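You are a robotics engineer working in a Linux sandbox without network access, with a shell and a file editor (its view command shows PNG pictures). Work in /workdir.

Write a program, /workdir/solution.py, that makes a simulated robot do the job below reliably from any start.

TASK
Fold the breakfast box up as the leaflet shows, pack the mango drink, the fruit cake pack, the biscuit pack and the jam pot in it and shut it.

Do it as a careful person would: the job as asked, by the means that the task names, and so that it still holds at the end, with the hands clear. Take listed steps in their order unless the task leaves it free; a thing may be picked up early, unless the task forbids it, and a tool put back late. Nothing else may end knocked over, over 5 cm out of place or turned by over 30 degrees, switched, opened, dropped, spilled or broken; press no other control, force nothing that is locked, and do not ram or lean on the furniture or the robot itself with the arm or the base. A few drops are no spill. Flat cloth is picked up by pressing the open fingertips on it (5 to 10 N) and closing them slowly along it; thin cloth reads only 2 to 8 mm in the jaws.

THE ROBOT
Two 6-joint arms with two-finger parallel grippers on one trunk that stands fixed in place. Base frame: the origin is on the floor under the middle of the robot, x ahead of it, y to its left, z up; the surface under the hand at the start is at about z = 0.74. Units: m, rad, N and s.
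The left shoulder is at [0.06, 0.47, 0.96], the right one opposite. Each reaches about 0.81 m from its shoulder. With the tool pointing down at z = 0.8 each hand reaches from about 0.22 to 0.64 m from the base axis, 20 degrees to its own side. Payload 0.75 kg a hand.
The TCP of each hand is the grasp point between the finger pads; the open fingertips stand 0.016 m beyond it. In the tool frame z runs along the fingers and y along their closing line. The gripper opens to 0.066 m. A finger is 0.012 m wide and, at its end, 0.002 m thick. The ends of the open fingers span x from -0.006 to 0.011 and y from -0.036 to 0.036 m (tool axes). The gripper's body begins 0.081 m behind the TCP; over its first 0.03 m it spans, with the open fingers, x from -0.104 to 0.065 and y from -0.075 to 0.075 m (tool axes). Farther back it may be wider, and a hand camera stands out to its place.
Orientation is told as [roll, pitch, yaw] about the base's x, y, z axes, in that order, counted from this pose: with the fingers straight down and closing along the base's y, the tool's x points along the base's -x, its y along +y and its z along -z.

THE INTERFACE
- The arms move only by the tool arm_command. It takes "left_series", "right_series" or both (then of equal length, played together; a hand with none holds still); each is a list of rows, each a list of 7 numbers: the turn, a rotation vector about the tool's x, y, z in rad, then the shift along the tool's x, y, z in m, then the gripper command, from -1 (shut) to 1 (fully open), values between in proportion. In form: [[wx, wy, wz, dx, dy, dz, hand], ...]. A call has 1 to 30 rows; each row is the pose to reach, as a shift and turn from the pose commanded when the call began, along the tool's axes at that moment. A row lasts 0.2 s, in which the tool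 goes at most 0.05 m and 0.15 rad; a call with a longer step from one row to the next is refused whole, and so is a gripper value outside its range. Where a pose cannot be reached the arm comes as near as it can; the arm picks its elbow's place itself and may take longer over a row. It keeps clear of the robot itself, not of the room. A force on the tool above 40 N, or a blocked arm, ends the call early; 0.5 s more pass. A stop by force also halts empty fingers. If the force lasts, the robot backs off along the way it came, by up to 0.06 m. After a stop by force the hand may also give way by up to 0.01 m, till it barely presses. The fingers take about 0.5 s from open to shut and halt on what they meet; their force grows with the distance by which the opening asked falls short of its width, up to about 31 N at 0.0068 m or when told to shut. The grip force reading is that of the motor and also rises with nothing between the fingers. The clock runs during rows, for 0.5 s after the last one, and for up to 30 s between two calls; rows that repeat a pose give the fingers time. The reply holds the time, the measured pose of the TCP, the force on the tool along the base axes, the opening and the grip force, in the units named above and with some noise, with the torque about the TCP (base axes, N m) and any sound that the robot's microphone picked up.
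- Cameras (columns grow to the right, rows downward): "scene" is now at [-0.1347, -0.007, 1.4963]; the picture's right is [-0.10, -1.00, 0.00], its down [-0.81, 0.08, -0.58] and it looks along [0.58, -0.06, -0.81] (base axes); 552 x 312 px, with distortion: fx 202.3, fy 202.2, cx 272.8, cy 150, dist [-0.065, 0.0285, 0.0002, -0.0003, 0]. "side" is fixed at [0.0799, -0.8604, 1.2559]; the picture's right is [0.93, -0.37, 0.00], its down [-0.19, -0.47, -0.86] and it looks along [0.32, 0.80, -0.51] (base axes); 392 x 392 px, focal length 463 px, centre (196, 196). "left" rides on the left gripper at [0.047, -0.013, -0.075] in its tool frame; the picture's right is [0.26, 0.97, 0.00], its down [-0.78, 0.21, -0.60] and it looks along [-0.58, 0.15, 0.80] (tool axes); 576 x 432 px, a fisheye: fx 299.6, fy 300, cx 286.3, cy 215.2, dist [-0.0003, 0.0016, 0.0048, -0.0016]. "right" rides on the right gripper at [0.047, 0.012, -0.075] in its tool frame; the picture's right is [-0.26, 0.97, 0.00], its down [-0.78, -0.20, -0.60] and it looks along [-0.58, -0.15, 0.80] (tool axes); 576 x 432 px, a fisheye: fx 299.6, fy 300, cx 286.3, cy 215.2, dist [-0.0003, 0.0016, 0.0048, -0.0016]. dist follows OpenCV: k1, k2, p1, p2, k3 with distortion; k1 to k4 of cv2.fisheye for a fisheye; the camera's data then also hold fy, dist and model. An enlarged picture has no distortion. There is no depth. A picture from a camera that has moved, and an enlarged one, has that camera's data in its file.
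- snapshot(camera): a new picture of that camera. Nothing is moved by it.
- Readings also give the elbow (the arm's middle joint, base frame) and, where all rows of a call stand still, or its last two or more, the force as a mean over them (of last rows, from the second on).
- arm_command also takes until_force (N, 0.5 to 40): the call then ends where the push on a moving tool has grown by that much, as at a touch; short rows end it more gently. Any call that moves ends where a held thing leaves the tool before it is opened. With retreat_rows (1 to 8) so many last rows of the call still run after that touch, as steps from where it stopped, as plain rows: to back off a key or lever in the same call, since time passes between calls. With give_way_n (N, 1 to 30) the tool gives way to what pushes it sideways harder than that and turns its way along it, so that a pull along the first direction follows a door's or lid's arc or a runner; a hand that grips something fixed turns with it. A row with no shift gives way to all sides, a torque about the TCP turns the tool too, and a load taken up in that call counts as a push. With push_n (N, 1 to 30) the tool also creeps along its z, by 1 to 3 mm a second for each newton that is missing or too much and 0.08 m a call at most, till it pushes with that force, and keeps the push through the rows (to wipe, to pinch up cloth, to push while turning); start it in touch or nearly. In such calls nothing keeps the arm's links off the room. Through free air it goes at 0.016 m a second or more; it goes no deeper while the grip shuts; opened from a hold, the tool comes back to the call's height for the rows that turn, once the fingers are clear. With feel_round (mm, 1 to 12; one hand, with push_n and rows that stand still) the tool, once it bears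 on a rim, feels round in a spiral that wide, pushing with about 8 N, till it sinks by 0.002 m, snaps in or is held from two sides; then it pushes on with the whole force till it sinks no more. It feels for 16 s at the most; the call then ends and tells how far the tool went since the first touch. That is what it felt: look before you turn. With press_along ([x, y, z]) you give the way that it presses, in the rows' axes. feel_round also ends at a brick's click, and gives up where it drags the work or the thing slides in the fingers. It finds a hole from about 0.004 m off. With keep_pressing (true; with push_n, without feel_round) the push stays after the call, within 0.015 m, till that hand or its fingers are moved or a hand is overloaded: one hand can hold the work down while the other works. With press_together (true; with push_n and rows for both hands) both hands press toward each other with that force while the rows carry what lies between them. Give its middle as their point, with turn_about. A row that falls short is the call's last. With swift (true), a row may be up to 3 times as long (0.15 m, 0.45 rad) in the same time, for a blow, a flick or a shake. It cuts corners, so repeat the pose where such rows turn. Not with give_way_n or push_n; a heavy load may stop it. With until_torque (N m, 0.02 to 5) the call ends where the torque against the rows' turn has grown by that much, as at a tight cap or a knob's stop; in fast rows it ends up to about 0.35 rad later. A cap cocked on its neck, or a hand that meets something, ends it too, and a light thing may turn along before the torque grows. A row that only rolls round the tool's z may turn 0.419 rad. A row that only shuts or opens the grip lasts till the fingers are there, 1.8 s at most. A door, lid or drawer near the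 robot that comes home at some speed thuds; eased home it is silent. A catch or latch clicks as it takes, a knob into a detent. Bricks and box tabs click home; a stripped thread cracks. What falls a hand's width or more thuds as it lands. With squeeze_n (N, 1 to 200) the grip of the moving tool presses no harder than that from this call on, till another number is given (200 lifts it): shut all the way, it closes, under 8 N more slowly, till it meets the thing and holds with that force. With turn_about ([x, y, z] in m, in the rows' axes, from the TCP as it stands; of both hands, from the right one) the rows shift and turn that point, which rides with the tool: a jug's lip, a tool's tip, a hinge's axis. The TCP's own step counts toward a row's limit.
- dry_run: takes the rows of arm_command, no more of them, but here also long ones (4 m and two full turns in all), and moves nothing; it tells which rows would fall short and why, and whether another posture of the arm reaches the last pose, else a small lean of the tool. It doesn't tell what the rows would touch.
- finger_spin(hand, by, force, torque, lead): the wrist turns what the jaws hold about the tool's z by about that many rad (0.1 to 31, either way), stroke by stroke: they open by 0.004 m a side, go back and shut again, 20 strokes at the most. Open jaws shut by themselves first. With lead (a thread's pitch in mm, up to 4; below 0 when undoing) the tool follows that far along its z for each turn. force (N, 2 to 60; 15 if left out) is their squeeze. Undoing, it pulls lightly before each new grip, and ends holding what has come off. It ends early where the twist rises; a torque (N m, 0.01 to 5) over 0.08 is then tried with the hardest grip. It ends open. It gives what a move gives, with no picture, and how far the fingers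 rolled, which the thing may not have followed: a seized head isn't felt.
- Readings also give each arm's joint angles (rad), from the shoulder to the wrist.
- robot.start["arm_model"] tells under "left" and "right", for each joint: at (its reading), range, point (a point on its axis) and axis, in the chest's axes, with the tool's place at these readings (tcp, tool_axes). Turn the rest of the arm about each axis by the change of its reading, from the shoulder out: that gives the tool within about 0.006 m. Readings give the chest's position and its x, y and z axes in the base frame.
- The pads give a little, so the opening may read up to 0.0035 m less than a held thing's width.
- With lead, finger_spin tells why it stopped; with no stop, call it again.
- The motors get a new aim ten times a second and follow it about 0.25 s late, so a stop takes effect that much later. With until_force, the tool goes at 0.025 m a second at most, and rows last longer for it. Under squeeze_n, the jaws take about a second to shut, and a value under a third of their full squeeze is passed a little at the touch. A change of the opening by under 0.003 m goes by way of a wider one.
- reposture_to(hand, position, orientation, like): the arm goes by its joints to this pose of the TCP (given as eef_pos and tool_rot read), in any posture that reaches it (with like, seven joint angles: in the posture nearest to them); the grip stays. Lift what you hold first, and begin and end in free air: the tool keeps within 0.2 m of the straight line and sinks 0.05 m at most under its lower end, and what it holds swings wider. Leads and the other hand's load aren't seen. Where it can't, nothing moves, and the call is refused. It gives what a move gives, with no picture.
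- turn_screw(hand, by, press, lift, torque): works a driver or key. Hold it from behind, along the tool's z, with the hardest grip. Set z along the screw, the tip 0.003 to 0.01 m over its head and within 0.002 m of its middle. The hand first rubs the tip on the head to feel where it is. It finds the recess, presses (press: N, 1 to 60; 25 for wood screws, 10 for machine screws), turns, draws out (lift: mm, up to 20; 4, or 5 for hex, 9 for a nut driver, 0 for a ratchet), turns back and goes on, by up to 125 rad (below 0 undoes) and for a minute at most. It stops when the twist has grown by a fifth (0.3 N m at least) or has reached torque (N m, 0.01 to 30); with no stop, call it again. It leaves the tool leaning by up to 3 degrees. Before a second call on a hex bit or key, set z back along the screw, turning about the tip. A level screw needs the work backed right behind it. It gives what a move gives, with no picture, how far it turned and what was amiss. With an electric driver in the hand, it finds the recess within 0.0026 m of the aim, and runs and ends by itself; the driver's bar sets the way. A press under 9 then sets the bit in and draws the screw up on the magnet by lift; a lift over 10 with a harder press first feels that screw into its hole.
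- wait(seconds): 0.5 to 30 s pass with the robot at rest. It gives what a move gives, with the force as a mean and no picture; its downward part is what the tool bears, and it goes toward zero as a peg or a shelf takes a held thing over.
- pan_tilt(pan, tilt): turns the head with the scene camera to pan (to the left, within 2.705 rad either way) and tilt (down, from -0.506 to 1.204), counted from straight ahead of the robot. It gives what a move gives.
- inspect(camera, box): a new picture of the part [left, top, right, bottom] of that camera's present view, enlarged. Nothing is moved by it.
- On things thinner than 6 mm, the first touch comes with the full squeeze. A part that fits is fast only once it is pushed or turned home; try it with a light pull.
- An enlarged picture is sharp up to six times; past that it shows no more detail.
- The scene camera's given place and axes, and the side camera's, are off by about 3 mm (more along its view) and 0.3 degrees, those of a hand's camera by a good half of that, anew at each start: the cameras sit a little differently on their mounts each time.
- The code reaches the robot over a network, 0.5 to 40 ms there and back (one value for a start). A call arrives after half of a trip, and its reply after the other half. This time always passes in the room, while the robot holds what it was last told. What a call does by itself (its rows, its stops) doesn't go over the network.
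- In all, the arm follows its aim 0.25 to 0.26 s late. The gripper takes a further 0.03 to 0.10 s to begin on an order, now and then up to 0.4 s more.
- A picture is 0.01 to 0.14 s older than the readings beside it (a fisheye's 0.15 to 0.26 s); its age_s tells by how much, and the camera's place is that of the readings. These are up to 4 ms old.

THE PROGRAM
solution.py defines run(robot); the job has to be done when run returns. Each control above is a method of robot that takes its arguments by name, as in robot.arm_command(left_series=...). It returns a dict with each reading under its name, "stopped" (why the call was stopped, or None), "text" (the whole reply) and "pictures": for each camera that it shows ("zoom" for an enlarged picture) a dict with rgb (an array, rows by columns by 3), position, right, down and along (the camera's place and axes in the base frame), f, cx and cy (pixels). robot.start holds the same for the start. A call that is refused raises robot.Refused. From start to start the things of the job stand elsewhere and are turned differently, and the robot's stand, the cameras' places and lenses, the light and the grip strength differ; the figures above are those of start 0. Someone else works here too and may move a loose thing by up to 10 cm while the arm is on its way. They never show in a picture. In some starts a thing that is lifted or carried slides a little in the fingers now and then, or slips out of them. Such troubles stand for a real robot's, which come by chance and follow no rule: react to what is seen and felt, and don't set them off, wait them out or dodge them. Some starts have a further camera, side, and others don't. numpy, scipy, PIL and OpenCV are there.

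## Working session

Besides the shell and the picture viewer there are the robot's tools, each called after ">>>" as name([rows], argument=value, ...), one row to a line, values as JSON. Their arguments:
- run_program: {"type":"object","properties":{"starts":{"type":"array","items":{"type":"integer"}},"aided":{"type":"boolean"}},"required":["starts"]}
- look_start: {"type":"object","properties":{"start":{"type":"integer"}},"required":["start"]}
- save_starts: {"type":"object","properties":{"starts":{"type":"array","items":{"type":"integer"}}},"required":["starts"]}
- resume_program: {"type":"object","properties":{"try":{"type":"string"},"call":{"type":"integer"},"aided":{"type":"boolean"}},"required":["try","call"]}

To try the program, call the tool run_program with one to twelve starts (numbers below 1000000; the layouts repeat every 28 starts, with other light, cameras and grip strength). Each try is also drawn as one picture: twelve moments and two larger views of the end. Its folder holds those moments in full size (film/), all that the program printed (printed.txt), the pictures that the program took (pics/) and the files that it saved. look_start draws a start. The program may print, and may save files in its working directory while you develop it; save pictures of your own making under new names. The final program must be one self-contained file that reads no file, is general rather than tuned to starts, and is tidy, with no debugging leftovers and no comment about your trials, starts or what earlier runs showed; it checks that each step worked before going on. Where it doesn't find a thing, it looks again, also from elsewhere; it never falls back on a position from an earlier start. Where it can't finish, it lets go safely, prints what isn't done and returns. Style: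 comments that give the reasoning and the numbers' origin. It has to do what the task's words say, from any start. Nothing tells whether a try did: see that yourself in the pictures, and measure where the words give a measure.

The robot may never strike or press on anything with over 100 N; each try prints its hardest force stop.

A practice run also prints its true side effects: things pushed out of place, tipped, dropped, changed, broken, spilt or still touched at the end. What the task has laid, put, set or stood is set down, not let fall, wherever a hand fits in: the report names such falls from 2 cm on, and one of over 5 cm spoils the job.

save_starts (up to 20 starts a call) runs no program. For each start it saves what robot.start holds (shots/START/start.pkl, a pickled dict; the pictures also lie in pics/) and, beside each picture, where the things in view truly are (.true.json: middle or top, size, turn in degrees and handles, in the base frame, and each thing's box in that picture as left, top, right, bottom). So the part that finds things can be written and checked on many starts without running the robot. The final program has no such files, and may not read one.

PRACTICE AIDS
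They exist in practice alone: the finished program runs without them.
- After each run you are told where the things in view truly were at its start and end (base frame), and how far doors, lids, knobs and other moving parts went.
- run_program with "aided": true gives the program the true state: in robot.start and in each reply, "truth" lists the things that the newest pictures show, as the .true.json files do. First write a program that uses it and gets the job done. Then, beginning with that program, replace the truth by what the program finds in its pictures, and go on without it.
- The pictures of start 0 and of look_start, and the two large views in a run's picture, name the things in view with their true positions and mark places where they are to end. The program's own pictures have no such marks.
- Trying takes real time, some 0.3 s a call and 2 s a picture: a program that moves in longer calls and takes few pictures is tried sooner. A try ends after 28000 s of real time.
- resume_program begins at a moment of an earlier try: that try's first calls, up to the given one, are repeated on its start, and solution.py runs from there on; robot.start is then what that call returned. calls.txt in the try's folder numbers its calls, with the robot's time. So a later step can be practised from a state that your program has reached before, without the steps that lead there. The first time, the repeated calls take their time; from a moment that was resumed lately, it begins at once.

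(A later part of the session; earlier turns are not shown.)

```bash
cd /workdir && cat src/f_fold.py; cat dev/harness.py dev/ex.py dev/sum.sh dev/t.sh
```

```text
HEEL = (-5, 0, 0)
X, Y = np.eye(3)[:2]
# Where the blank lies while each side is folded: ahead, toward its front (m) and turned (degrees).
PLACES = {'far': (0.374, 0.062, 10), 'near': (0.445, 0.04, 0), 'packing': (0.395, 0.02, 0)}


def spin(axis, degrees):
    return turn(axis, np.radians(degrees))


class Folder(Bench):
    def way(self, arm):
        """Toward this arm's shoulder along the box's y."""
        return 1 if arm is self.rear else -1

    def pressing(self, arm, x, y, z=CARD, force=0, heading=-85, lean=-25):
        heading *= self.way(arm)
        R = hand(heading) @ spin(Y, -lean)
        return self.at((x, y, z), R, 0, HEEL, -UP * force)

    def hold(self, arm, x, y, force, standby=0, **style):
        other = self.other(arm)
        self.travel({arm: [self.pressing(arm, x, y, z, f, **style) for z, f in ((12, 0), (CARD, 0), (CARD, force))],
                     other: [self.at((0, 260 * self.way(other), 100), hand(standby))]})

    def place(self, x, y, turned):
        """The box's pose with the middle of its base x ahead and y toward its front, turned by so many degrees."""
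        box = self.box
        yaw = np.radians(90 + (90 + turned) * box.mirror)
        return np.array([x, y * box.mirror, yaw + np.round((box.pose[2] - yaw) / (2 * np.pi)) * 2 * np.pi])

    def slide(self, goal, leeway=1):
        """Drags the blank to this pose under a fingertip of each hand, in short strokes, as the fingers slip on it."""
        box = self.box

        def finger(arm, spot, pose, force=0, up=0):
            tip = box.point((*spot, CARD + up), pose)
            return tip, hand(105 * arm.side, -5, 8 * arm.side), 0.0, -UP * force

        def ease(arm, spot):
            ends = [finger(arm, spot, pose) for pose in (box.pose, box.pose + stroke)]
            ahead = ends[0][0][0]
            x, y, _ = box.local(0.25 * ends[0][0] + 0.75 * ends[1][0])
            on_card = min(80 - abs(x), y + 197, 356 - y) / 70
            on_table = 10 * (ahead - box.point((0, 70, 0))[0]) + 0.3
            return (min(0.15, on_card, on_table, 2 * (0.58 - ahead), *(arm.margin(*end[:2]) for end in ends))
                    + abs(spot[1]) / 1e4 - abs(spot[0]) / 1e5)

        for attempt in range(14):
            missing = goal - box.pose
            self.note('missing', np.round(missing * [1000, 1000, 57.3]))
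            if (abs(missing) < leeway * np.array([0.005, 0.008, 0.03])).all():
                return
            stroke = missing * min(1.2, 0.07 / (np.linalg.norm(missing[:2]) + 0.25 * abs(missing[2])))
            chosen = {arm: max(((x, y) for x in range(-60, 61, 20) for y in (-175, -120, -60, 120, 180, 240, 300, 335)
                                if y * self.way(arm) > 0), key=lambda spot: ease(arm, spot)) for arm in self.arms}
            self.travel({arm: [finger(arm, spot, box.pose, force, up) for force, up in ((0, 10), (0, 0), (10, 0))]
                         for arm, spot in chosen.items()}, height=15 if attempt and not any(box.angles.values()) else 90)
            paths = {}
            for arm, spot in chosen.items():
                paths[arm] = [finger(arm, spot, box.pose + stroke * u, 10) for u in (0.25, 0.5, 0.75, 1)]
                drag = 5 * unit(paths[arm][-1][0] - paths[arm][0][0])
                paths[arm] = [(tip, R, gap, push + drag) for tip, R, gap, push in paths[arm]]
            self.move(paths, step=0.012)
            self.move({arm: [self.raised(arm, 15)] for arm in self.arms})
            search_box(box, self.look_around(), box.pose[2] + stroke[2] * np.linspace(0, 1, 6))
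            self.locate()
        raise Failed('the box does not slide')

    def other(self, arm):
        return self.fore if arm is self.rear else self.rear

    def lift_edge(self, arm, name, crease, edge, along, heading, push):
        """Raises a flat panel to 72 degrees; returns the spot of the finger that it then leans on."""
        _, hinge, way, _ = PANELS[crease]
        edge, inward = np.array([*edge, 0.0]), -np.array([*way, 0.0])
        radius = np.dot(edge[:2] - hinge, way)
        upright = hand(heading)
        corner, face = upright.T @ (5 * along - 33 * inward), upright.T @ (-33 * inward)

        def axes(lean, pitch, yaw):
            return (spin(np.cross(along, inward), yaw) @ spin(np.cross(inward, UP), lean)
                    @ spin(np.cross(along, UP), pitch) @ upright)

        def walk(depth, z, lean=11, pitch=-3, yaw=12, share=1.0, down=0):
            return self.at(edge + depth * inward + (floor + z) * UP, axes(lean, pitch, yaw), OPEN, corner,
                           inward * share * push - UP * down)

        floor, lift = 0, (4.5, 3, 6)[self.tries % 3]
        self.travel({arm: [walk(-7.5, 50, share=0)] * 2}, height=self.headroom())
        self.locate(arm)
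        self.move({arm: [walk(-7.5, z, share=0) for z in (8, 3)] + [walk(-7.5, 0, share=0, down=3)]})
        self.move({arm: [walk(1, 0, share=0.1, down=4), walk(1, 0, down=3), walk(1, 0, down=2)]}, step=0.005)
        self.say(arm, 'felt', corner)
        floor = np.clip(self.where(arm, corner)[2], -3, 1.5)
        self.move({arm: [walk(1, 0.55 * lift, pitch=8), walk(1, lift, pitch=20)]}, swing=0.06)
        self.move({arm: [walk(1, lift, 13, 20, -4), walk(1, lift, 22, 20, -8)]}, swing=0.06)
        self.say(arm, 'hooked', corner)
        self.move({arm: [walk(1 + radius * (1 - np.cos(a)), radius * np.sin(a), 22, 20, -8)
                         for a in np.radians([14, 21, 28])]}, step=0.004)
        self.say(arm, 'arc', corner)
        path = []
        for angle, over, lean, pitch, share in ((36, 6, 22, 15, 0.8), (46, 12, 22, 10, 0.6), (58, 17, 20, 5, 0.5),
                                                (72, 18, 15, 0, 0.4)):
            R = axes(lean, pitch, -0.4 * pitch)
            tip = self.box.folded(name, edge, **{crease: angle}) + R[:, 2] * over
            path.append(self.at(tip, R, OPEN, face, inward * share * push))
        self.move({arm: path}, step=0.008)
        self.say(arm, 'up', face)
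        return face

    def settle(self, arm, rows=0):
        for _ in range(2):
            self.move({arm: [(*arm.aim, arm.gap, arm.push + (arm.aim[0] - arm.tip) * 700)]}, hold=rows)

    def expect_card(self, arm, name):
        self.say(arm, 'has ' + name)
        if arm.opening < 0.001:
            raise Failed(f'the {name} is not between the fingers')

    def fold_side(self, side):
        s, name, arm = SIDES[side], side + ' side', self.fore
        y, (ahead, aside, turned) = -62, PLACES[side]
        self.slide(self.place(ahead - 0.014 * (self.tries % 2), aside, turned))
        self.hold(self.rear, -15, 38, 26, standby=-60 * s)
        face = self.lift_edge(arm, name, name, (146.5 * s, y), -s * Y, -90 * s, 10)

        def behind(angle, radius=38, force=0):
            point, normal = self.box.underside(name, ((96.5 + radius) * s, y), **{name: angle})
            return self.at(point, hand(-90 * s, 0, -12), OPEN, face, normal * force)

        self.move({arm: [behind(92, force=5)]}, step=0.015)
        self.box.angles[name] = 88
        self.locate(creases=[name])
        self.move({arm: [behind(112, force=6), behind(131, force=6)]}, step=0.015)
        self.settle(arm, 10)
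        self.say(arm, 'over', face)
        self.box.angles[name] = 128
        self.confirm([self.box_view()], f'the {name} still lies flat', **{name: 0})
        self.move({arm: [behind(95), behind(62), behind(62, 70)]}, step=0.02)
        self.box.angles[name] = 75

    def fold_ear(self, arm, side):
        s, w = SIDES[side], self.way(arm)
        name = side + (' back ear' if arm is self.rear else ' front ear')
        R = self.stirring(arm, s)

        def behind(angle, force=0, up=0):
            point, normal = self.box.underside(name, ((96.5 + 42) * s, (88 + 36) * w), **{name: angle})
            return self.at(point - 7 * normal + up * UP, R, spot=(0, 0, -12), push=normal * force)

        self.travel({arm: [behind(-25, up=50)] * 2})
        self.locate(arm)
        self.move({arm: [behind(-25)] + [behind(a, 2) for a in range(0, 151, 15)]}, step=0.012)
        self.settle(arm, 10)
        self.say(arm, name)
        self.move({arm: [behind(a) for a in (120, 90, 65)] + [behind(65, up=50)] * 2}, step=0.02)
        self.box.angles.update({name: 86, side + ' side': 66})
        self.confirm(self.locate(arm), f'the {name} still stands out', **{name: 0})

    def fold_ears(self, side):
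        if self.tries:
            self.slide(self.place(*PLACES[side]), leeway=3)
            self.hold(self.rear, -15, 38, 20)
        self.fold_ear(self.fore, side)
        self.hold(self.fore, -15, -60, 12, 30)
        self.fold_ear(self.rear, side)
        self.straighten(side)

    def straighten(self, side):
        s, name, arm = SIDES[side], side + ' side', self.rear

        def behind(angle, up=0, force=0):
            point, normal = self.box.underside(name, (146.5 * s, 76), **{name: angle})
            return self.at(point + 8 * s * X + up * UP, self.stirring(arm, s), spot=(0, 0, -10), push=normal * force)

        self.move({arm: [behind(52, 50), behind(52), behind(70), behind(92, force=3)]}, step=0.02, hold=2)
        self.say(arm, 'straight')
        self.move({arm: [behind(72, 12), behind(60, 45)]}, step=0.015)
        self.box.angles[name] = 75

    def stirring(self, arm, s):
        w = self.way(arm)
        return hand(45, 16, 22) if s < 0 < w else hand(30 * w, 0, 17 * w)

    def bracing(self, side, z=CARD, force=0, shut=0.0, out=0):
        s, upright = SIDES[side], hand(-90)
        lean = 12 if s > 0 else 25
        gap = OPEN + shut * (34 * np.cos(np.radians(lean)) + 48.5 * np.sin(np.radians(lean)) - 8 - OPEN)
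        return self.at(((64 + out) * s, 40, z), spin(Y, -s * lean) @ spin(X, -20) @ upright, gap,
                       upright.T @ (-s * gap / 2, 5, 0), -UP * force)

    def brace(self, side):
        self.move({arm: [self.raised(arm, 100)] for arm in self.arms})
        self.locate(creases=['far side', 'near side'])
        self.slide(self.place(*PLACES['near']), leeway=5)
        self.travel({self.rear: [self.bracing(side, 8, out=12), self.bracing(side, 8), self.bracing(side), self.bracing(side, force=22)],
                     self.fore: [self.at((0, -260, 100), hand(0))]}, height=self.headroom())
        self.move({self.rear: [self.bracing(side, force=22, shut=u / 6) for u in range(1, 7) for _ in range(2)]})
        self.box.angles[side + ' side'] = 90
        self.say(self.rear, 'braced')
        self.locate(creases=[side + ' side'])
        self.note('side', self.box.angles[side + ' side'])
        if self.box.angles[side + ' side'] < 78:
            raise Failed('the far side does not stand upright')

    def fold_front(self):
        arm = self.fore
        self.brace('far')
        self.lift_edge(arm, 'inner', 'front', (0, -197), X, 0, 9)

        def clamp(front, bend, gap=0):
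            point, normal = self.box.underside('inner', (0, -142.5), front=front, top=bend, inner=0)
            return self.at(point + normal * max(gap, CARD) / 2, hand(0, 0, front + bend - 90), gap)

        self.move({arm: [clamp(74, 2, gap) for gap in np.linspace(1000 * arm.gap, 16, 5)]}, step=0.02)
        self.settle(arm)
        self.move({arm: [(*clamp(74, 2, gap)[:3], arm.push) for gap in (11, 6, 0)]}, hold=2)
        self.expect_card(arm, 'front')
        self.move({arm: [clamp(*state) for state in ((68, 22), (52, 45), (32, 70), (18, 88), (14, 98))]},
                  step=0.01, swing=0.08, hold=12)
        self.say(arm, 'bent')
        self.move({arm: [clamp(28, 82), clamp(52, 45), clamp(68, 22), clamp(78, 0), clamp(78, 0, 16)]}, step=0.015, hold=1)
        self.say(arm, 'back')
        tip, R = arm.aim
        self.move({arm: [(tip, R, 0.05), (tip - 0.065 * R[:, 2], R, 0.066)]})
        self.box.angles.update(front=33, top=48)

    def roll_front(self):
        arm = self.fore

        def backing(y, z, lean=45, gap=42, force=0):
            return self.at((0, y, z), hand(0, 0, -lean), gap, (0, gap / 2, 0), Y * force)

        def over(bend, force, radius=35):
            lean = np.interp(bend, (90, 160), (35, -10))
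            point, _ = self.box.underside('inner', (0, -149.5 - radius), front=90, top=min(bend, 85), inner=max(bend - 85, 0))
            gap = (point[1] + 92) / np.cos(np.radians(lean))
            return self.at(point, hand(0, 0, -lean), gap, (0, -gap / 2, 0), 10 * Y - force * UP)

        if self.tries:
            self.brace('far')
        self.travel({arm: [backing(-192, 39)]}, height=100)
        self.locate(creases=['front', 'top'])
        self.move({arm: [backing(y, 42, force=force) for y, force in ((-135, 1), (-116, 2), (-105, 4), (-92, 10))]}, step=0.012)
        self.say(arm, 'backed', (0, 21, 0))
        for row in ((95, 6), (72, 0)):
            self.move({arm: [over(*row)]}, step=0.008, hold=2)
            self.say(arm, row)
        bend = 95
        for _ in range(10):
            self.move({arm: [over(bend + 12, 14)]}, step=0.008, hold=5)
            _, y, z = self.where(arm, (0, -500 * arm.opening, 0))
            bend = 90 + np.degrees(np.arctan2(55 - z, y + 84))
            self.say(arm, round(bend), (0, -500 * arm.opening, 0))
            if bend > 120:
                break
        self.move({arm: [over(145, 3, 38), over(155, 0, 41), over(160, 0, 41)]}, step=0.004, hold=3)
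        self.say(arm, 'rolled', (0, -500 * arm.opening, 0))
        self.move({arm: [self.at((0, -86, 14), hand(0, 0, 8), push=4 * UP)]}, hold=5)
        self.say(arm, 'pinched')
        self.seat_tabs()

    def on_wall(self, z=20, gap=0, tilt=0, force=0):
        R, pivot = spin(X, tilt), np.array([0, -93, 0])
        return self.at(pivot + R @ (0, 5, z), R @ hand(0), gap, push=-force * UP)

    def seat_tabs(self):
        arm = self.fore
        self.move({arm: [self.on_wall(24)]}, hold=2)
        self.move({self.rear: [self.bracing('far', 6, 0, 1)] + [self.bracing('far', z) for z in (6, 6, 90)]
                   + [self.at((0, 300, 120), hand(0))]})
        for _ in range(4):
            self.move({arm: [self.on_wall(24, 4), self.on_wall(18, 4, force=8), self.on_wall(14, 4, force=18)]}, step=0.004, hold=3)
            self.say(arm, 'seated')
            self.move({arm: [self.on_wall(14, 4), self.on_wall(14, 4), self.on_wall(14, 13), self.on_wall(24, 13)]}, hold=1)
            if self.clicks >= 2:
                break
        else:
            raise Failed('the tabs do not click into their slots')
        self.box.angles.update({'front': 90, 'top': 82, 'inner': 98, 'near side': 89, 'far side': 89,
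                                'near front ear': 90, 'far front ear': 90})

# ---- development harness ----
import pickle, traceback, os
np.set_printoptions(precision=4, suppress=True, linewidth=220)
TRUE={'front':'front wall','top':'wall top','inner':'inner wall','back':'back wall','lid':'lid','flap':'lid flap','sideR':'right side','sideL':'left side','earBR':'right back ear','earBL':'left back ear','earFR':'right front ear','earFL':'left front ear','wingR':'right lid wing','wingL':'left lid wing'}
class Logged:
    def __init__(s,robot):
        s._r=robot; s.first=s.start=robot.start; s.Refused=robot.Refused; s.log=[]; s.T={}; s.seen=set(); s.note(robot.start); s.keys=None; s.only=None; s.extra=None
    def note(s,r):
        if r.get('truth'):
            s.seen={t['name'] for t in r['truth']}
            for t in r['truth']: s.T[t['name']]=t
            b='breakfast box back wall'
            if b not in s.seen and {'breakfast box lid','breakfast box'}<=s.seen:
                B=s.T['breakfast box']; d=np.subtract(s.T['breakfast box lid']['pivot'],B['centre']); s.T[b]=dict(now=round(float(np.degrees(np.arctan2(d[2],np.hypot(*d[:2])-.0915)))))
    def ang(s,*names): return ' '.join(f"{n}={s.T['breakfast box '+TRUE[n]]['now']}"+('' if 'breakfast box '+TRUE[n] in s.seen else '?') for n in (names or s.only or TRUE) if 'breakfast box '+TRUE[n] in s.T and (names or abs(s.T['breakfast box '+TRUE[n]]['now'])>0.9))
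    def box(s): t=s.T['breakfast box']; return t['centre'],t['yaw'],t['tilt']
    def __getattr__(s,n):
        if n.startswith('__'): raise AttributeError(n)
        f=getattr(s._r,n)
        def g(**a):
            r=f(**a); s.note(r); s.log.append((n,a,r,s.extra() if s.extra else None))
            odd={k:v for k,v in r.items() if k not in s.start and 'joints allow' not in k and 'mean force' not in k and k not in('truth','stops so far')}
            if (odd or r.get('stopped')) and n not in('inspect','snapshot','dry_run'): print('   !!',len(s.log),(r.get('stopped') or '').split(';')[0][11:],{k:v for k,v in odd.items() if 'stopped' not in k} or '')
            return r
        return g
def run(robot):
    global LG
    import sys
    import types
    m=sys.modules['sol']=types.ModuleType('sol')
    for k,v in list(globals().items()):
        if isinstance(v,(type,types.FunctionType)) and getattr(v,'__module__','')==Arm.__init__.__module__: v.__module__='sol'; setattr(m,k,v)
    keep=sys.stdout; sys.stdout=open('dev.txt','w',buffering=1)
    LG=Logged(robot)
    try: experiment(LG)
    except Exception: print(*[f"{f.name}:{f.lineno}" for f in traceback.extract_tb(sys.exc_info()[2])[1:]],"Error",repr(sys.exc_info()[1]))
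    finally:
        sys.stdout=keep
        pickle.dump((LG.first,LG.log),open('log.pkl','wb'))


def true_pose(truth):
    T={t['name']:t for t in truth}; b=T['breakfast box']; A=[0j]; Bp=[complex(*b['centre'][:2])]
    for k,c in (('front',-91.5j),('back',91.5j),('sideR',96.5),('sideL',-96.5)):
        if 'breakfast box '+TRUE[k] in T: A.append(c); Bp.append(complex(*T['breakfast box '+TRUE[k]]['pivot'][:2]))
    if all(abs(T.get('breakfast box '+n,{'now':9})['now'])<2 for n in('lid','back wall')):
        for k,c in (('lid',142.7j),('flap',315.6j),('wingR',92+229.4j),('wingL',-92+229.4j)):
            if 'breakfast box '+TRUE[k] in T: A.append(c); Bp.append(complex(*T['breakfast box '+TRUE[k]]['pivot'][:2]))
    A=np.array(A)/1000; Bp=np.array(Bp)
    z=np.sum((Bp-Bp.mean())*np.conj(A-A.mean()))+.003*np.exp(1j*np.radians(b['yaw'])); z/=abs(z); c=Bp.mean()-z*A.mean()
    return c.real,c.imag,float(np.angle(z))
def err(j):
    if 'breakfast box' not in LG.T: return ''
    d=j.box.pose-true_pose([LG.T[n] for n in LG.seen|{'breakfast box'}]); d[2]=(d[2]+np.pi)%(2*np.pi)-np.pi
    return 'err'+str(np.round(d*[1000,1000,57.3],1))+(f" tilt {LG.box()[2]}" if LG.box()[2] else '')
def show(j,arm=None,tag='',spot=(0,0,0)):
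    print(tag,len(LG.log),j.reply['time_s'],*((arm.name[0],np.round(j.where(arm,spot),1),'F',np.round(arm.force@j.box.axes()),round(arm.opening*1000,1)) if arm else ()),LG.ang(),err(j))
def mark(j,tag):
    """a moment to resume from"""
    pickle.dump(({k:v for k,v in j.__dict__.items() if k!='robot'},LG.T,len(LG.log)),open(tag+'.pkl','wb')); print('MARK',tag,len(LG.log),j.reply['time_s'],LG.ang(),err(j))
def restore(cls,robot,src,tag):
    d,T,n=pickle.load(open(f'/workdir/runs/{src}/{tag}.pkl','rb')); j=cls.__new__(cls); j.__dict__.update(d); j.robot=robot
    robot.T={**T,**robot.T}; robot.log=[None]*n
    if type(robot._r).__name__=='Fake': robot._r.fake(j)
    return j
def say(s,arm=None,tag='',spot=(0,0,0)):
    show(s,arm,tag,spot)
    if type(LG._r).__name__!='Fake': pickle.dump(({k:v for k,v in s.__dict__.items() if k!='robot'},LG.T,len(LG.log)),open(f'{len(LG.log)}.pkl','wb'))
Bench.say=say
def note(s,what,found):
    if isinstance(what,str): return print('  ',what,found)
    if not found: return print('   see',what.name,'nothing')
    c,p,size=found[0]; t=LG.T.get(what.name)
    print('   see',what.name[:5],round(c,1),np.round(np.multiply(p,[1000,1000,57.3])),'' if size==what.shapes[0][0] else size,*(['err',np.round((np.subtract(p[:2],t['centre'][:2]))*1000),round((np.degrees(p[2])-t['yaw']+90)%180-90),'tilt',t.get('tilt')] if t and what.name in LG.seen else []))
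Bench.note=note
Bench.mark=mark
def peek(s,tag,*arms):
    s.box_view(); [s.hand_view(a) for a in arms]; mark(s,'peek_'+tag.replace(' ','_'))
Bench.peek=peek
#!/bin/bash
for d in /workdir/runs/$1*; do echo == $(basename $d); grep -E "Trying|!!|Error|MARK shut " $d/dev.txt | grep -v "!!.*left the tool" | grep -v "!!.*click" | sed -E 's/\.[0-9]\??( |$)/ /g' | cut -c1-200; done
#!/bin/bash
# t.sh run from to : dev.txt without the wall angles
sed 's/  */ /g' /workdir/runs/$1/dev.txt | sed -n "/${2:-.}/,/${3:-zzzz}/p" | sed -E 's/front=[0-9.?]+ top=[0-9.?]+ inner=[0-9.?]+//; s/(side|ear)[A-Z]+=[-0-9.?]+ //g' | cut -c1-170
```

```bash
cd /workdir && for s in 1 7 14 16 6 3 5 10 11 12 13; do echo "== $s"; dev/t.sh 055_start$s "MARK roll_front" "MARK raise_lid" | grep -v located | head -8; done; cat dev/rd.py
```

```text
== 1
MARK roll_front12 207 347.1  back=-1? err[-2.4 -5.7 -0.4]
has front wall 213 354.6 l [ 0.9 -89.7 16.2] F [-3. 3. 10.] 8.4  err[ 2.6 -3.1 -0.1]
has lid 218 365.9 r [ -0.3 260.9 171.2] F [4. 2. 2.] 2.2  back=60? lid=-1.1 err[ 2.8 -15.6 0. ] tilt 27
upright 220 372.8 r [ -0.9 85.5 210.6] F [1. 6. 2.] 2.4  back=64? lid=33.1 flap=-2.7 err[ 2.9 -7.4 0.3]
MARK raise_lid13 221 376.6  back=22? lid=13.6 flap=-1.1 err[ 4. -5.1 -0. ]
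== 7
MARK roll_front12 202 343.9  back=-1? err[ 5.6 -1.3 0.6]
has front wall 208 351.4 l [ 1.7 -90.9 15.7] F [ 3. -3. 5.] 8.5  err[ 4.3 -1.7 0.2]
has lid 213 362.6 r [ -1. 261.4 172.3] F [3. 0. 2.] 2.0  back=60? err[ 1.8 -11.6 0. ] tilt 27
upright 215 369.6 r [ -0. 84. 213.2] F [ 5. 10. 3.] 2.0  back=71? lid=25.3 err[ 2.6 -5.4 0.2]
MARK raise_lid13 216 373.4  back=24? lid=9.4 err[ 4.9 -2.7 0.3]
== 14
MARK roll_front12 199 334.1  err[-1.2 -1.7 0.3]
has front wall 205 341.6 l [ 1.7 -90.2 17.7] F [0. 1. 5.] 8.4  err[-0. -2.2 0.1]
has lid 210 352.6 r [ -2.2 260.8 173.4] F [2. 1. 1.] 2.3  back=60? err[ -3.4 -12.1 0.2] tilt 27
upright 212 359.6 r [ -0.5 83.6 212.1] F [2. 9. 3.] 2.3  back=70? lid=26.3 flap=-1.9 err[-0.7 -5.1 -0. ]
MARK raise_lid13 213 363.4  back=24? lid=10.7 flap=-1.3 err[-0.4 -4.4 0.2]
== 16
MARK roll_front12 197 336.6  back=-1? err[-4.2 -7.7 0.3]
has front wall 201 342.4 l [ 3.3 -90. 16.3] F [ 4. -3. 5.] 8.3  err[-2.6 -5.8 0.1]
has lid 206 353.6 r [ -0.1 260.5 172.5] F [3. 0. 2.] 2.2  back=60? lid=-1.0 err[ -6.8 -15.6 -0.1] tilt 27
upright 208 360.6 r [ -1.2 83.9 213.3] F [3. 9. 3.] 2.2  back=70? lid=26.1 flap=-1.6 err[-6. -8.1 -0. ]
MARK raise_lid13 209 364.3  back=25? lid=11.9 flap=-1.3 err[-5. -6.9 0. ]
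== 6
MARK roll_front12 207 343.5  back=-1? err[-2.6 -1. -0.4]
has front wall 213 350.7 r [ 4.3 -90.1 15.5] F [ 4. -4. 4.] 8.4  err[ 3.1 -1.3 -0.5]
has lid 218 362.2 l [ -0.8 261.2 172.1] F [5. 2. 2.] 2.1  back=60? err[-4.2 8.6 -0. ] tilt 27
upright 220 369.2 l [ -0.3 83.7 213.4] F [ 4. 11. 2.] 2.1  back=72? lid=23.8 err[-4.8 0.9 -0.4]
MARK raise_lid13 221 372.9  back=25? lid=8.7 err[-2.9 -1.6 -0.2]
== 3
MARK roll_front12 218 360.7  back=-1? err[ 2.8 -1.2 0. ]
has front wall 224 368.0 l [ 2.5 -90.5 15. ] F [-1. 1. 7.] 8.4  err[7.9 0.5 0.1]
has lid 229 379.3 r [ -1.2 261.2 171.4] F [4. 2. 1.] 1.8  back=59? err[ 5.8 -10.6 0. ] tilt 27
upright 231 386.2 r [ 0.9 82.1 213.6] F [4. 9. 2.] 1.8  back=80? lid=13.0 err[ 6.6 -2.6 0.3]
MARK raise_lid13 232 390.0  back=27? err[ 8.3 -0.6 0.2]
== 5
MARK roll_front12 208 351.1  err[3. 3.3 1.2]
has front wall 214 358.5 l [ 3.1 -89.8 17.9] F [-3. 3. 12.] 8.5  err[2. 3.8 1. ]
has lid 219 369.6 r [ -1.1 260.4 172.1] F [3. 2. 1.] 2.0  back=61? lid=-1.2 err[-1.6 -5.9 0.4] tilt 27
upright 221 376.6 r [ 0. 83.9 213.6] F [3. 9. 2.] 2.0  back=80? lid=14.3 err[-0.9 1.6 0.8]
MARK raise_lid13 222 380.5  back=28? err[0. 3.1 0.7]
== 10
MARK roll_front12 202 329.4  err[-7.4 -5.2 0.1]
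has front wall 208 336.9 l [ 2. -92.1 15.6] F [ 4. -3. 6.] 8.4  err[-2. -5.1 -0.2]
has lid 213 348.1 r [ -1. 260.2 173. ] F [1. 2. 2.] 1.9  back=60? err[ -5.5 -13.6 -0.7] tilt 27
upright 215 355.1 r [ 1.1 81.9 213.1] F [5. 9. 2.] 1.9  back=80? lid=13.2 err[-5.7 -6.1 -0.6]
MARK raise_lid13 216 359.2  back=27? err[-3.6 -4.3 -0.3]
== 11
MARK roll_front12 199 351.6  back=1? err[-0.9 -1.9 0.4]
has front wall 203 357.8 l [ 2.7 -91.1 16.9] F [1. 1. 6.] 8.5  err[ 1.3 -0.1 0. ]
has lid 208 369.1 r [ -1.6 260.9 171.9] F [4. 0. 2.] 2.1  back=60? err[-1.8 -8.6 -0.1] tilt 27
upright 210 376.1 r [ 0.7 82.9 213.8] F [4. 8. 3.] 2.1  back=79? lid=14.4 err[-1.1 -1.6 -0.2]
MARK raise_lid13 211 379.8  back=28? err[ 0.3 -0.4 0.2]
== 12
MARK roll_front12 229 384.9  err[-2.3 -3.5 0.1]
has front wall 235 392.4 l [ 2.2 -92.2 17.9] F [1. 0. 7.] 8.4  err[-0.2 -5.4 0.1]
has lid 240 403.4 r [ -1.7 262.1 171.5] F [3. 2. 2.] 1.9  back=60? err[ -4.1 -12.8 -0.3] tilt 27
upright 242 410.4 r [ 0.6 83.1 214.4] F [ 4. 10. 3.] 1.9  back=80? lid=13.8 err[-3.7 -5.9 0. ]
MARK raise_lid13 243 414.2  back=28? err[-3.4 -4.4 -0.3]
== 13
MARK roll_front12 215 362.8  back=-1? err[-8. 2.2 0.2]
has front wall 221 370.2 l [ 4. -90.8 14. ] F [-2. 2. 6.] 8.3  err[-5.6 2. 0.1]
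has lid 226 381.5 r [ -1. 261.1 171.6] F [4. 1. 1.] 1.8  back=59? err[-9.8 -7.6 -0.1] tilt 27
upright 228 388.5 r [ 1.2 81.5 213.8] F [4. 9. 3.] 1.8  back=80? lid=13.8 err[-8.8 -0.4 -0.2]
MARK raise_lid13 229 392.2  back=27? err[-6.9 1.6 0.2]
"""helpers to read a run: j=state(run,tag); log=calls(run)"""
import sys,pickle,numpy as np,importlib.util
np.set_printoptions(precision=1,suppress=True,linewidth=200)
def mod(run):
    sp=importlib.util.spec_from_file_location('sol',f'/workdir/runs/{run}/solution.py' if run else '/workdir/solution.py'); m=importlib.util.module_from_spec(sp); sys.modules['sol']=m; sp.loader.exec_module(m); np.set_printoptions(precision=1); return m
def state(S,run,tag):
    d,T,n=pickle.load(open(f'/workdir/runs/{run}/{tag}.pkl','rb')); j=S.Job.__new__(S.Job); j.__dict__.update(d); return j
def calls(run): return pickle.load(open(f'/workdir/runs/{run}/log.pkl','rb'))[1]
def trace(S,run,tag,a,b,arm='fore',spot=(0,0,0)):
    j=state(S,run,tag); L=calls(run); A=getattr(j,arm)
    for k in range(a,b+1):
        n,args,r,_=L[k-1]
        if 'left_eef_pos' not in r: continue
        A.read(r); print('  ',k,j.where(A,spot),'F',np.round(A.force@j.box.axes()),round(A.opening*1000,1))
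    return j
def view(S,j,L,k):
    """the picture of call k as a View"""
    n,args,r,_=L[k-1]; (cam,pic),=r['pictures'].items(); arm=getattr(j,cam,None) if cam in('left','right') else None
    if arm: arm.read(next(e[2] for e in L[k-1::-1] if 'left_eef_pos' in e[2]))
    return S.View(pic,j.mounts[cam if arm else 'scene'],arm)
def draw(S,j,v,h=400):
    import cv2
    im=np.ascontiguousarray(np.asarray(v.picture['rgb'])[...,::-1])
    for rim in j.box.rims()[1::2]: cv2.polylines(im,[np.round(np.clip(v.project(rim),-3000,3000)*16).astype(np.int32)],True,(0,0,255),1,cv2.LINE_AA,4)
    for p in v.edges(j.box,8)[1]: cv2.circle(im,tuple(np.round(p).astype(int)),2,(0,200,0),-1)
    return cv2.resize(im,(int(im.shape[1]*h/im.shape[0]),h))
def save(ims):
    import cv2; cv2.imwrite('/workdir/pics/g.png',np.hstack(ims))
```

```bash
cd /workdir && for s in 6 3 10; do echo "== $s"; dev/t.sh 055_start$s "MARK stow22" | grep -v located | head -20; done; for s in 5 11 12 13; do echo "== $s"; dev/t.sh 055_start$s "flap in" | grep -v located | head -20 | tr '\n' ' ' | sed -E "s/err\[[^]]*\]//g; s/doubt//g"; echo; done
```

```text
== 6
MARK stow22 346 601.1  back=17.3 lid=6.9? flap=58.0? wingR=88.1? wingL=90.1? err[ 3.6 -4.1 -0.1]
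upright 351 613.3 l [ 2.4 122.2 88.4] F [5. 7. 2.] 65.8  back=76.6 lid=23.3 flap=58.0? wingR=88.1 wingL=90.1? err[ 3.3 -3.5 -0.6]
((12, 24, 36), 4) 352 615.8 l [ 2. 89.7 76.1] F [6. 8. 4.] 66.1  back=90.5 lid=34.1 flap=58.0? wingR=88.1 wingL=90.1? err[ 3.3 -3.5 -0.6]
((44, 52), 4) 353 617.3 l [ 2.2 78.2 65.5] F [4. 6. 4.] 66.1  back=90.5 lid=51.5 flap=58.0? wingR=88.1 wingL=90.1? err[ 3.3 -3.5 -0.6]
((61, 68), 5) 354 618.9 l [ 2.1 70. 51.4] F [5. 6. 5.] 66.1  back=90.5 lid=70.2 flap=57.6 wingR=88.1? wingL=90.1? err[ 3.3 -3.5 -0.6]
flap in 356 623.3 r [ 0.8 -74.8 92.3] F [ 6. -11. 3.] 0.0  back=85.9 lid=77.0 flap=90.3 wingR=88.1? wingL=90.1? err[ 3.3 -3.5 -0.6]
entered 357 625.3 r [ -2.7 -82. 63.2] F [-1. -5. 6.] 0.0  back=90.0 lid=75.2 flap=94.3 wingR=88.1? wingL=90.1? err[ 2.3 -5.1 -0.6]
left 358 626.6 r [ 1.9 -104.1 109.9] F [ 1. 0. -4.] 0.0  back=90.2 lid=84.7 flap=51.2 wingR=88.0 wingL=90.1? err[ 2.3 -4.1 -0.6]
down 359 629.7 r [ 3.5 -64.6 58.1] F [ 5. -5. 14.] 0.0  back=90.2 lid=88.4 flap=7.3 wingR=88.0? wingL=90.1? err[ 2.3 -3.8 -0.6]
 doubt ({'lid': 50, 'back': 50}, 10106, 28513)
 doubt ({'lid': 75}, 731, 7339)
 doubt ({'flap': 10}, 0, 4346)
 doubt ({'near wing': 30}, 0, 2343)
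 doubt ({'far wing': 30}, 0, 1216)
MARK shut_lid23 366 642.8  back=47.9 lid=49.0 flap=31.4? wingR=88.0 wingL=89.8 err[ 5.4 -4.3 -0.4]
MARK shut 367 642.8  back=47.9 lid=49.0 flap=31.4? wingR=88.0 wingL=89.8 err[ 5.4 -4.3 -0.4]
== 3
MARK stow22 337 584.2  back=19.4 lid=-1.7? flap=58.9? wingR=90.2? wingL=89.3? err[8.9 2.8 0.1]
upright 342 596.2 r [ 1.5 122.8 88.3] F [5. 5. 3.] 66.1  back=62.7 lid=44.2 flap=58.9? wingR=90.2? wingL=89.3 err[ 8.3 1.2 -0.2]
((12, 24, 36), 3) 343 598.8 r [ 1.9 89.3 77.5] F [4. 5. 4.] 66.1  back=80.1 lid=49.3 flap=58.9? wingR=90.2? wingL=89.3 err[ 8.3 1.2 -0.2]
((44, 52), 3) 344 600.3 r [ 1.6 76.7 66. ] F [4. 5. 5.] 66.1  back=89.6 lid=51.5 flap=58.9? wingR=90.2? wingL=89.3 err[ 8.3 1.2 -0.2]
((61, 68), 3) 345 601.9 r [ 1.5 68.9 53.1] F [5. 4. 5.] 66.1  back=90.5 lid=67.3 flap=58.1 wingR=90.2? wingL=89.3? err[ 8.3 1.2 -0.2]
flap in 347 606.4 l [ 0.3 -74.2 92.4] F [ 6. -10. 2.] 0.0  back=90.3 lid=68.4 flap=109.3 wingR=90.2? wingL=89.3? err[7.9 1.2 0.1]
entered 348 608.3 l [ 0.9 -80.9 58.3] F [-2. -3. 1.] 0.0  back=88.5 lid=83.4 flap=102.4 wingR=90.2? wingL=89.3? err[7.9 1.2 0.1]
left 349 609.7 l [ 2.9 -103.3 109.8] F [ 2. -0. -4.] 0.0  back=88.5 lid=85.8 flap=92.3 wingR=90.2? wingL=89.3? err[7.9 1.2 0.1]
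down 350 612.9 l [ 2.2 -66. 48.8] F [-1. 1. 3.] 0.0  back=89.1 lid=92.3 flap=87.7 wingR=90.2? wingL=89.3? err[7.9 1.2 0.1]
 doubt ({'lid': 50, 'back': 50}, 0, 28697)
 doubt ({'lid': 75}, 0, 7644)
 doubt ({'flap': 10}, 0, 5002)
 doubt ({'near wing': 30}, 0, 2465)
 doubt ({'far wing': 30}, 0, 1436)
MARK shut_lid23 357 625.1  back=88.6 lid=93.1 flap=86.9 wingR=90.2? wingL=89.3? err[9. 1.8 0.2]
MARK shut 358 625.1  back=88.6 lid=93.1 flap=86.9 wingR=90.2? wingL=89.3? err[9. 1.8 0.2]
== 10
MARK stow22 325 565.3  back=24.6 lid=-1.0? flap=59.1? wingR=89.7? wingL=89.3? err[-0.3 -0.6 -0.2]
upright 330 578.0 r [ 2.5 122. 88.9] F [5. 5. 3.] 65.7  back=86.0 lid=6.9 flap=59.1? wingR=89.7? wingL=89.3 err[-0.3 -1.4 -0.1]
((12, 24, 36), 2) 331 580.5 r [ 1.4 89.3 78.4] F [6. 6. 5.] 66.1  back=90.5 lid=31.3 flap=59.1? wingR=89.7? wingL=89.3 err[-1. -3.4 0.2]
((44, 52), 2) 332 582.0 r [ 1.6 76.7 67.9] F [5. 6. 5.] 66.1  back=90.5 lid=48.5 flap=59.1? wingR=89.7? wingL=89.3 err[-1. -3.4 0.2]
((61, 68), 3) 333 583.6 r [ 1.9 69. 53.4] F [3. 4. 5.] 66.1  back=90.5 lid=66.7 flap=58.7 wingR=89.7? wingL=89.3? err[-1. -3.4 0.2]
flap in 335 588.0 l [ 1.7 -74.2 91.9] F [ 3. -9. 2.] 0.0  back=89.7 lid=69.3 flap=111.5 wingR=89.7? wingL=89.3? err[-1. -3.4 0.2]
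entered 336 589.9 l [ 2.4 -81.5 56.3] F [-2. -3. 1.] 0.0  back=89.2 lid=82.6 flap=104.8 wingR=89.7? wingL=89.3? err[-1. -3.4 0.2]
left 337 591.3 l [ 2.2 -104. 109.1] F [ 1. 1. -4.] 0.0  back=88.9 lid=86.7 flap=92.2 wingR=89.7? wingL=89.3? err[-0.6 -3.4 -0.1]
down 338 594.4 l [ 3.5 -65.1 49.3] F [-1. -0. 6.] 0.0  back=89.8 lid=91.7 flap=88.5 wingR=89.7? wingL=89.3? err[-0.6 -3.7 -0.1]
 doubt ({'lid': 50, 'back': 50}, 0, 28666)
 doubt ({'lid': 75}, 0, 7823)
 doubt ({'flap': 10}, 0, 5281)
 doubt ({'near wing': 30}, 0, 2698)
 doubt ({'far wing': 30}, 0, 1473)
MARK shut_lid23 345 606.7  back=89.1 lid=92.7 flap=87.4 wingR=89.7? wingL=89.3? err[ 0.5 -0.8 -0.3]
MARK shut 346 606.7  back=89.1 lid=92.7 flap=87.4 wingR=89.7? wingL=89.3? err[ 0.5 -0.8 -0.3]
== 5
flap in 339 599.3 l [ 1. -73. 93.8] F [ 5. -8. 2.] 0.0  back=89.7 lid=67.1 flap=112.2 wingR=90.1? wingL=88.8?  entered 340 601.3 l [ 2.5 -81.2 56.9] F [-0. -3. 2.] 0.0  back=88.7 lid=82.3 flap=105.1 wingR=90.1? wingL=88.8?  left 341 602.7 l [ 2. -103.5 109.3] F [ 1. 0. -4.] 0.0  back=88.7 lid=84.9 flap=92.9 wingR=90.1? wingL=88.8?  down 342 605.9 l [ 2.8 -64.7 49.6] F [-1. 0. 5.] 0.0  back=88.9 lid=92.7 flap=87.4 wingR=90.1? wingL=88.8?    ({'lid': 50, 'back': 50}, 0, 28474)   ({'lid': 75}, 0, 7480)   ({'flap': 10}, 0, 4569)   ({'near wing': 30}, 0, 2386)   ({'far wing': 30}, 0, 1307) MARK shut_lid23 349 618.1  back=88.8 lid=93.0 flap=87.0 wingR=90.1? wingL=88.8?  MARK shut 350 618.1  back=88.8 lid=93.0 flap=87.0 wingR=90.1? wingL=88.8?  
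== 11
flap in 343 630.1 l [ 2.9 -75.5 92.3] F [ 5. -11. 2.] 0.0  back=90.3 lid=69.1 flap=109.6 wingR=89.4? wingL=88.6?  entered 344 632.1 l [ 2.1 -80.7 57. ] F [-2. -2. 1.] 0.0  back=90.5 lid=81.0 flap=109.3 wingR=89.4? wingL=88.6?  left 345 633.5 l [ 1.9 -104.7 108.9] F [ 2. -1. -5.] 0.0  back=89.7 lid=86.7 flap=92.6 wingR=89.4? wingL=88.6?  down 346 636.7 l [ 3.7 -65. 49.6] F [-2. 0. 5.] 0.0  back=90.5 lid=91.0 flap=89.3 wingR=89.4? wingL=88.6?    ({'lid': 50, 'back': 50}, 0, 27756)   ({'lid': 75}, 0, 7545)   ({'flap': 10}, 0, 4858)   ({'near wing': 30}, 0, 2541)   ({'far wing': 30}, 0, 1317) MARK shut_lid23 353 648.9  back=89.8 lid=91.7 flap=88.5 wingR=89.4? wingL=88.6?  MARK shut 354 648.9  back=89.8 lid=91.7 flap=88.5 wingR=89.4? wingL=88.6?  
== 12
flap in 361 644.7 l [ 1.1 -74. 93.1] F [ 6. -10. 2.] 0.0  back=90.0 lid=68.8 flap=109.6 wingR=90.3? wingL=89.3?  entered 362 646.7 l [ 1.9 -81.7 57.6] F [-2. -3. 2.] 0.0  back=87.3 lid=86.4 flap=95.7 wingR=90.3? wingL=89.3?  left 363 648.1 l [ 2.8 -104.2 110.1] F [-1. 0. -5.] 0.0  back=87.4 lid=87.5 flap=90.7 wingR=90.3? wingL=89.3  down 364 651.3 l [ 5.7 -65.6 49.4] F [-1. 0. 2.] 0.0  back=88.3 lid=93.2 flap=86.7 wingR=90.3? wingL=89.3?    ({'lid': 50, 'back': 50}, 0, 29219)   ({'lid': 75}, 0, 7963)   ({'flap': 10}, 0, 5431)   ({'near wing': 30}, 0, 2653)   ({'far wing': 30}, 0, 1581) MARK shut_lid23 371 663.7  back=87.6 lid=93.9 flap=85.9 wingR=90.3? wingL=89.3?  MARK shut 372 663.7  back=87.6 lid=93.9 flap=85.9 wingR=90.3? wingL=89.3?  
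== 13
flap in 348 620.6 l [ 0.8 -74. 93.2] F [ 5. -8. 2.] 0.0  back=89.8 lid=68.1 flap=112.9 wingR=89.7? wingL=88.9?  entered 349 622.6 l [ 2.3 -81.5 57.5] F [-1. -3. 1.] 0.0  back=88.3 lid=83.3 flap=104.9 wingR=89.7? wingL=88.9?  left 350 623.9 l [ 2.2 -104. 109.5] F [-1. -0. -5.] 0.0  back=88.3 lid=86.7 flap=91.8 wingR=89.7? wingL=88.9?  down 351 627.1 l [ 4.4 -65.7 47.9] F [-2. -0. 4.] 0.0  back=89.6 lid=92.6 flap=87.5 wingR=89.7? wingL=88.9?    ({'lid': 50, 'back': 50}, 0, 28307)   ({'lid': 75}, 0, 7639)   ({'flap': 10}, 0, 5104)   ({'near wing': 30}, 0, 2623)   ({'far wing': 30}, 0, 1452) MARK shut_lid23 358 639.3  back=88.5 lid=93.7 flap=86.2 wingR=89.7? wingL=88.9?  MARK shut 359 639.3  back=88.5 lid=93.7 flap=86.2 wingR=89.7? wingL=88.9?  
```

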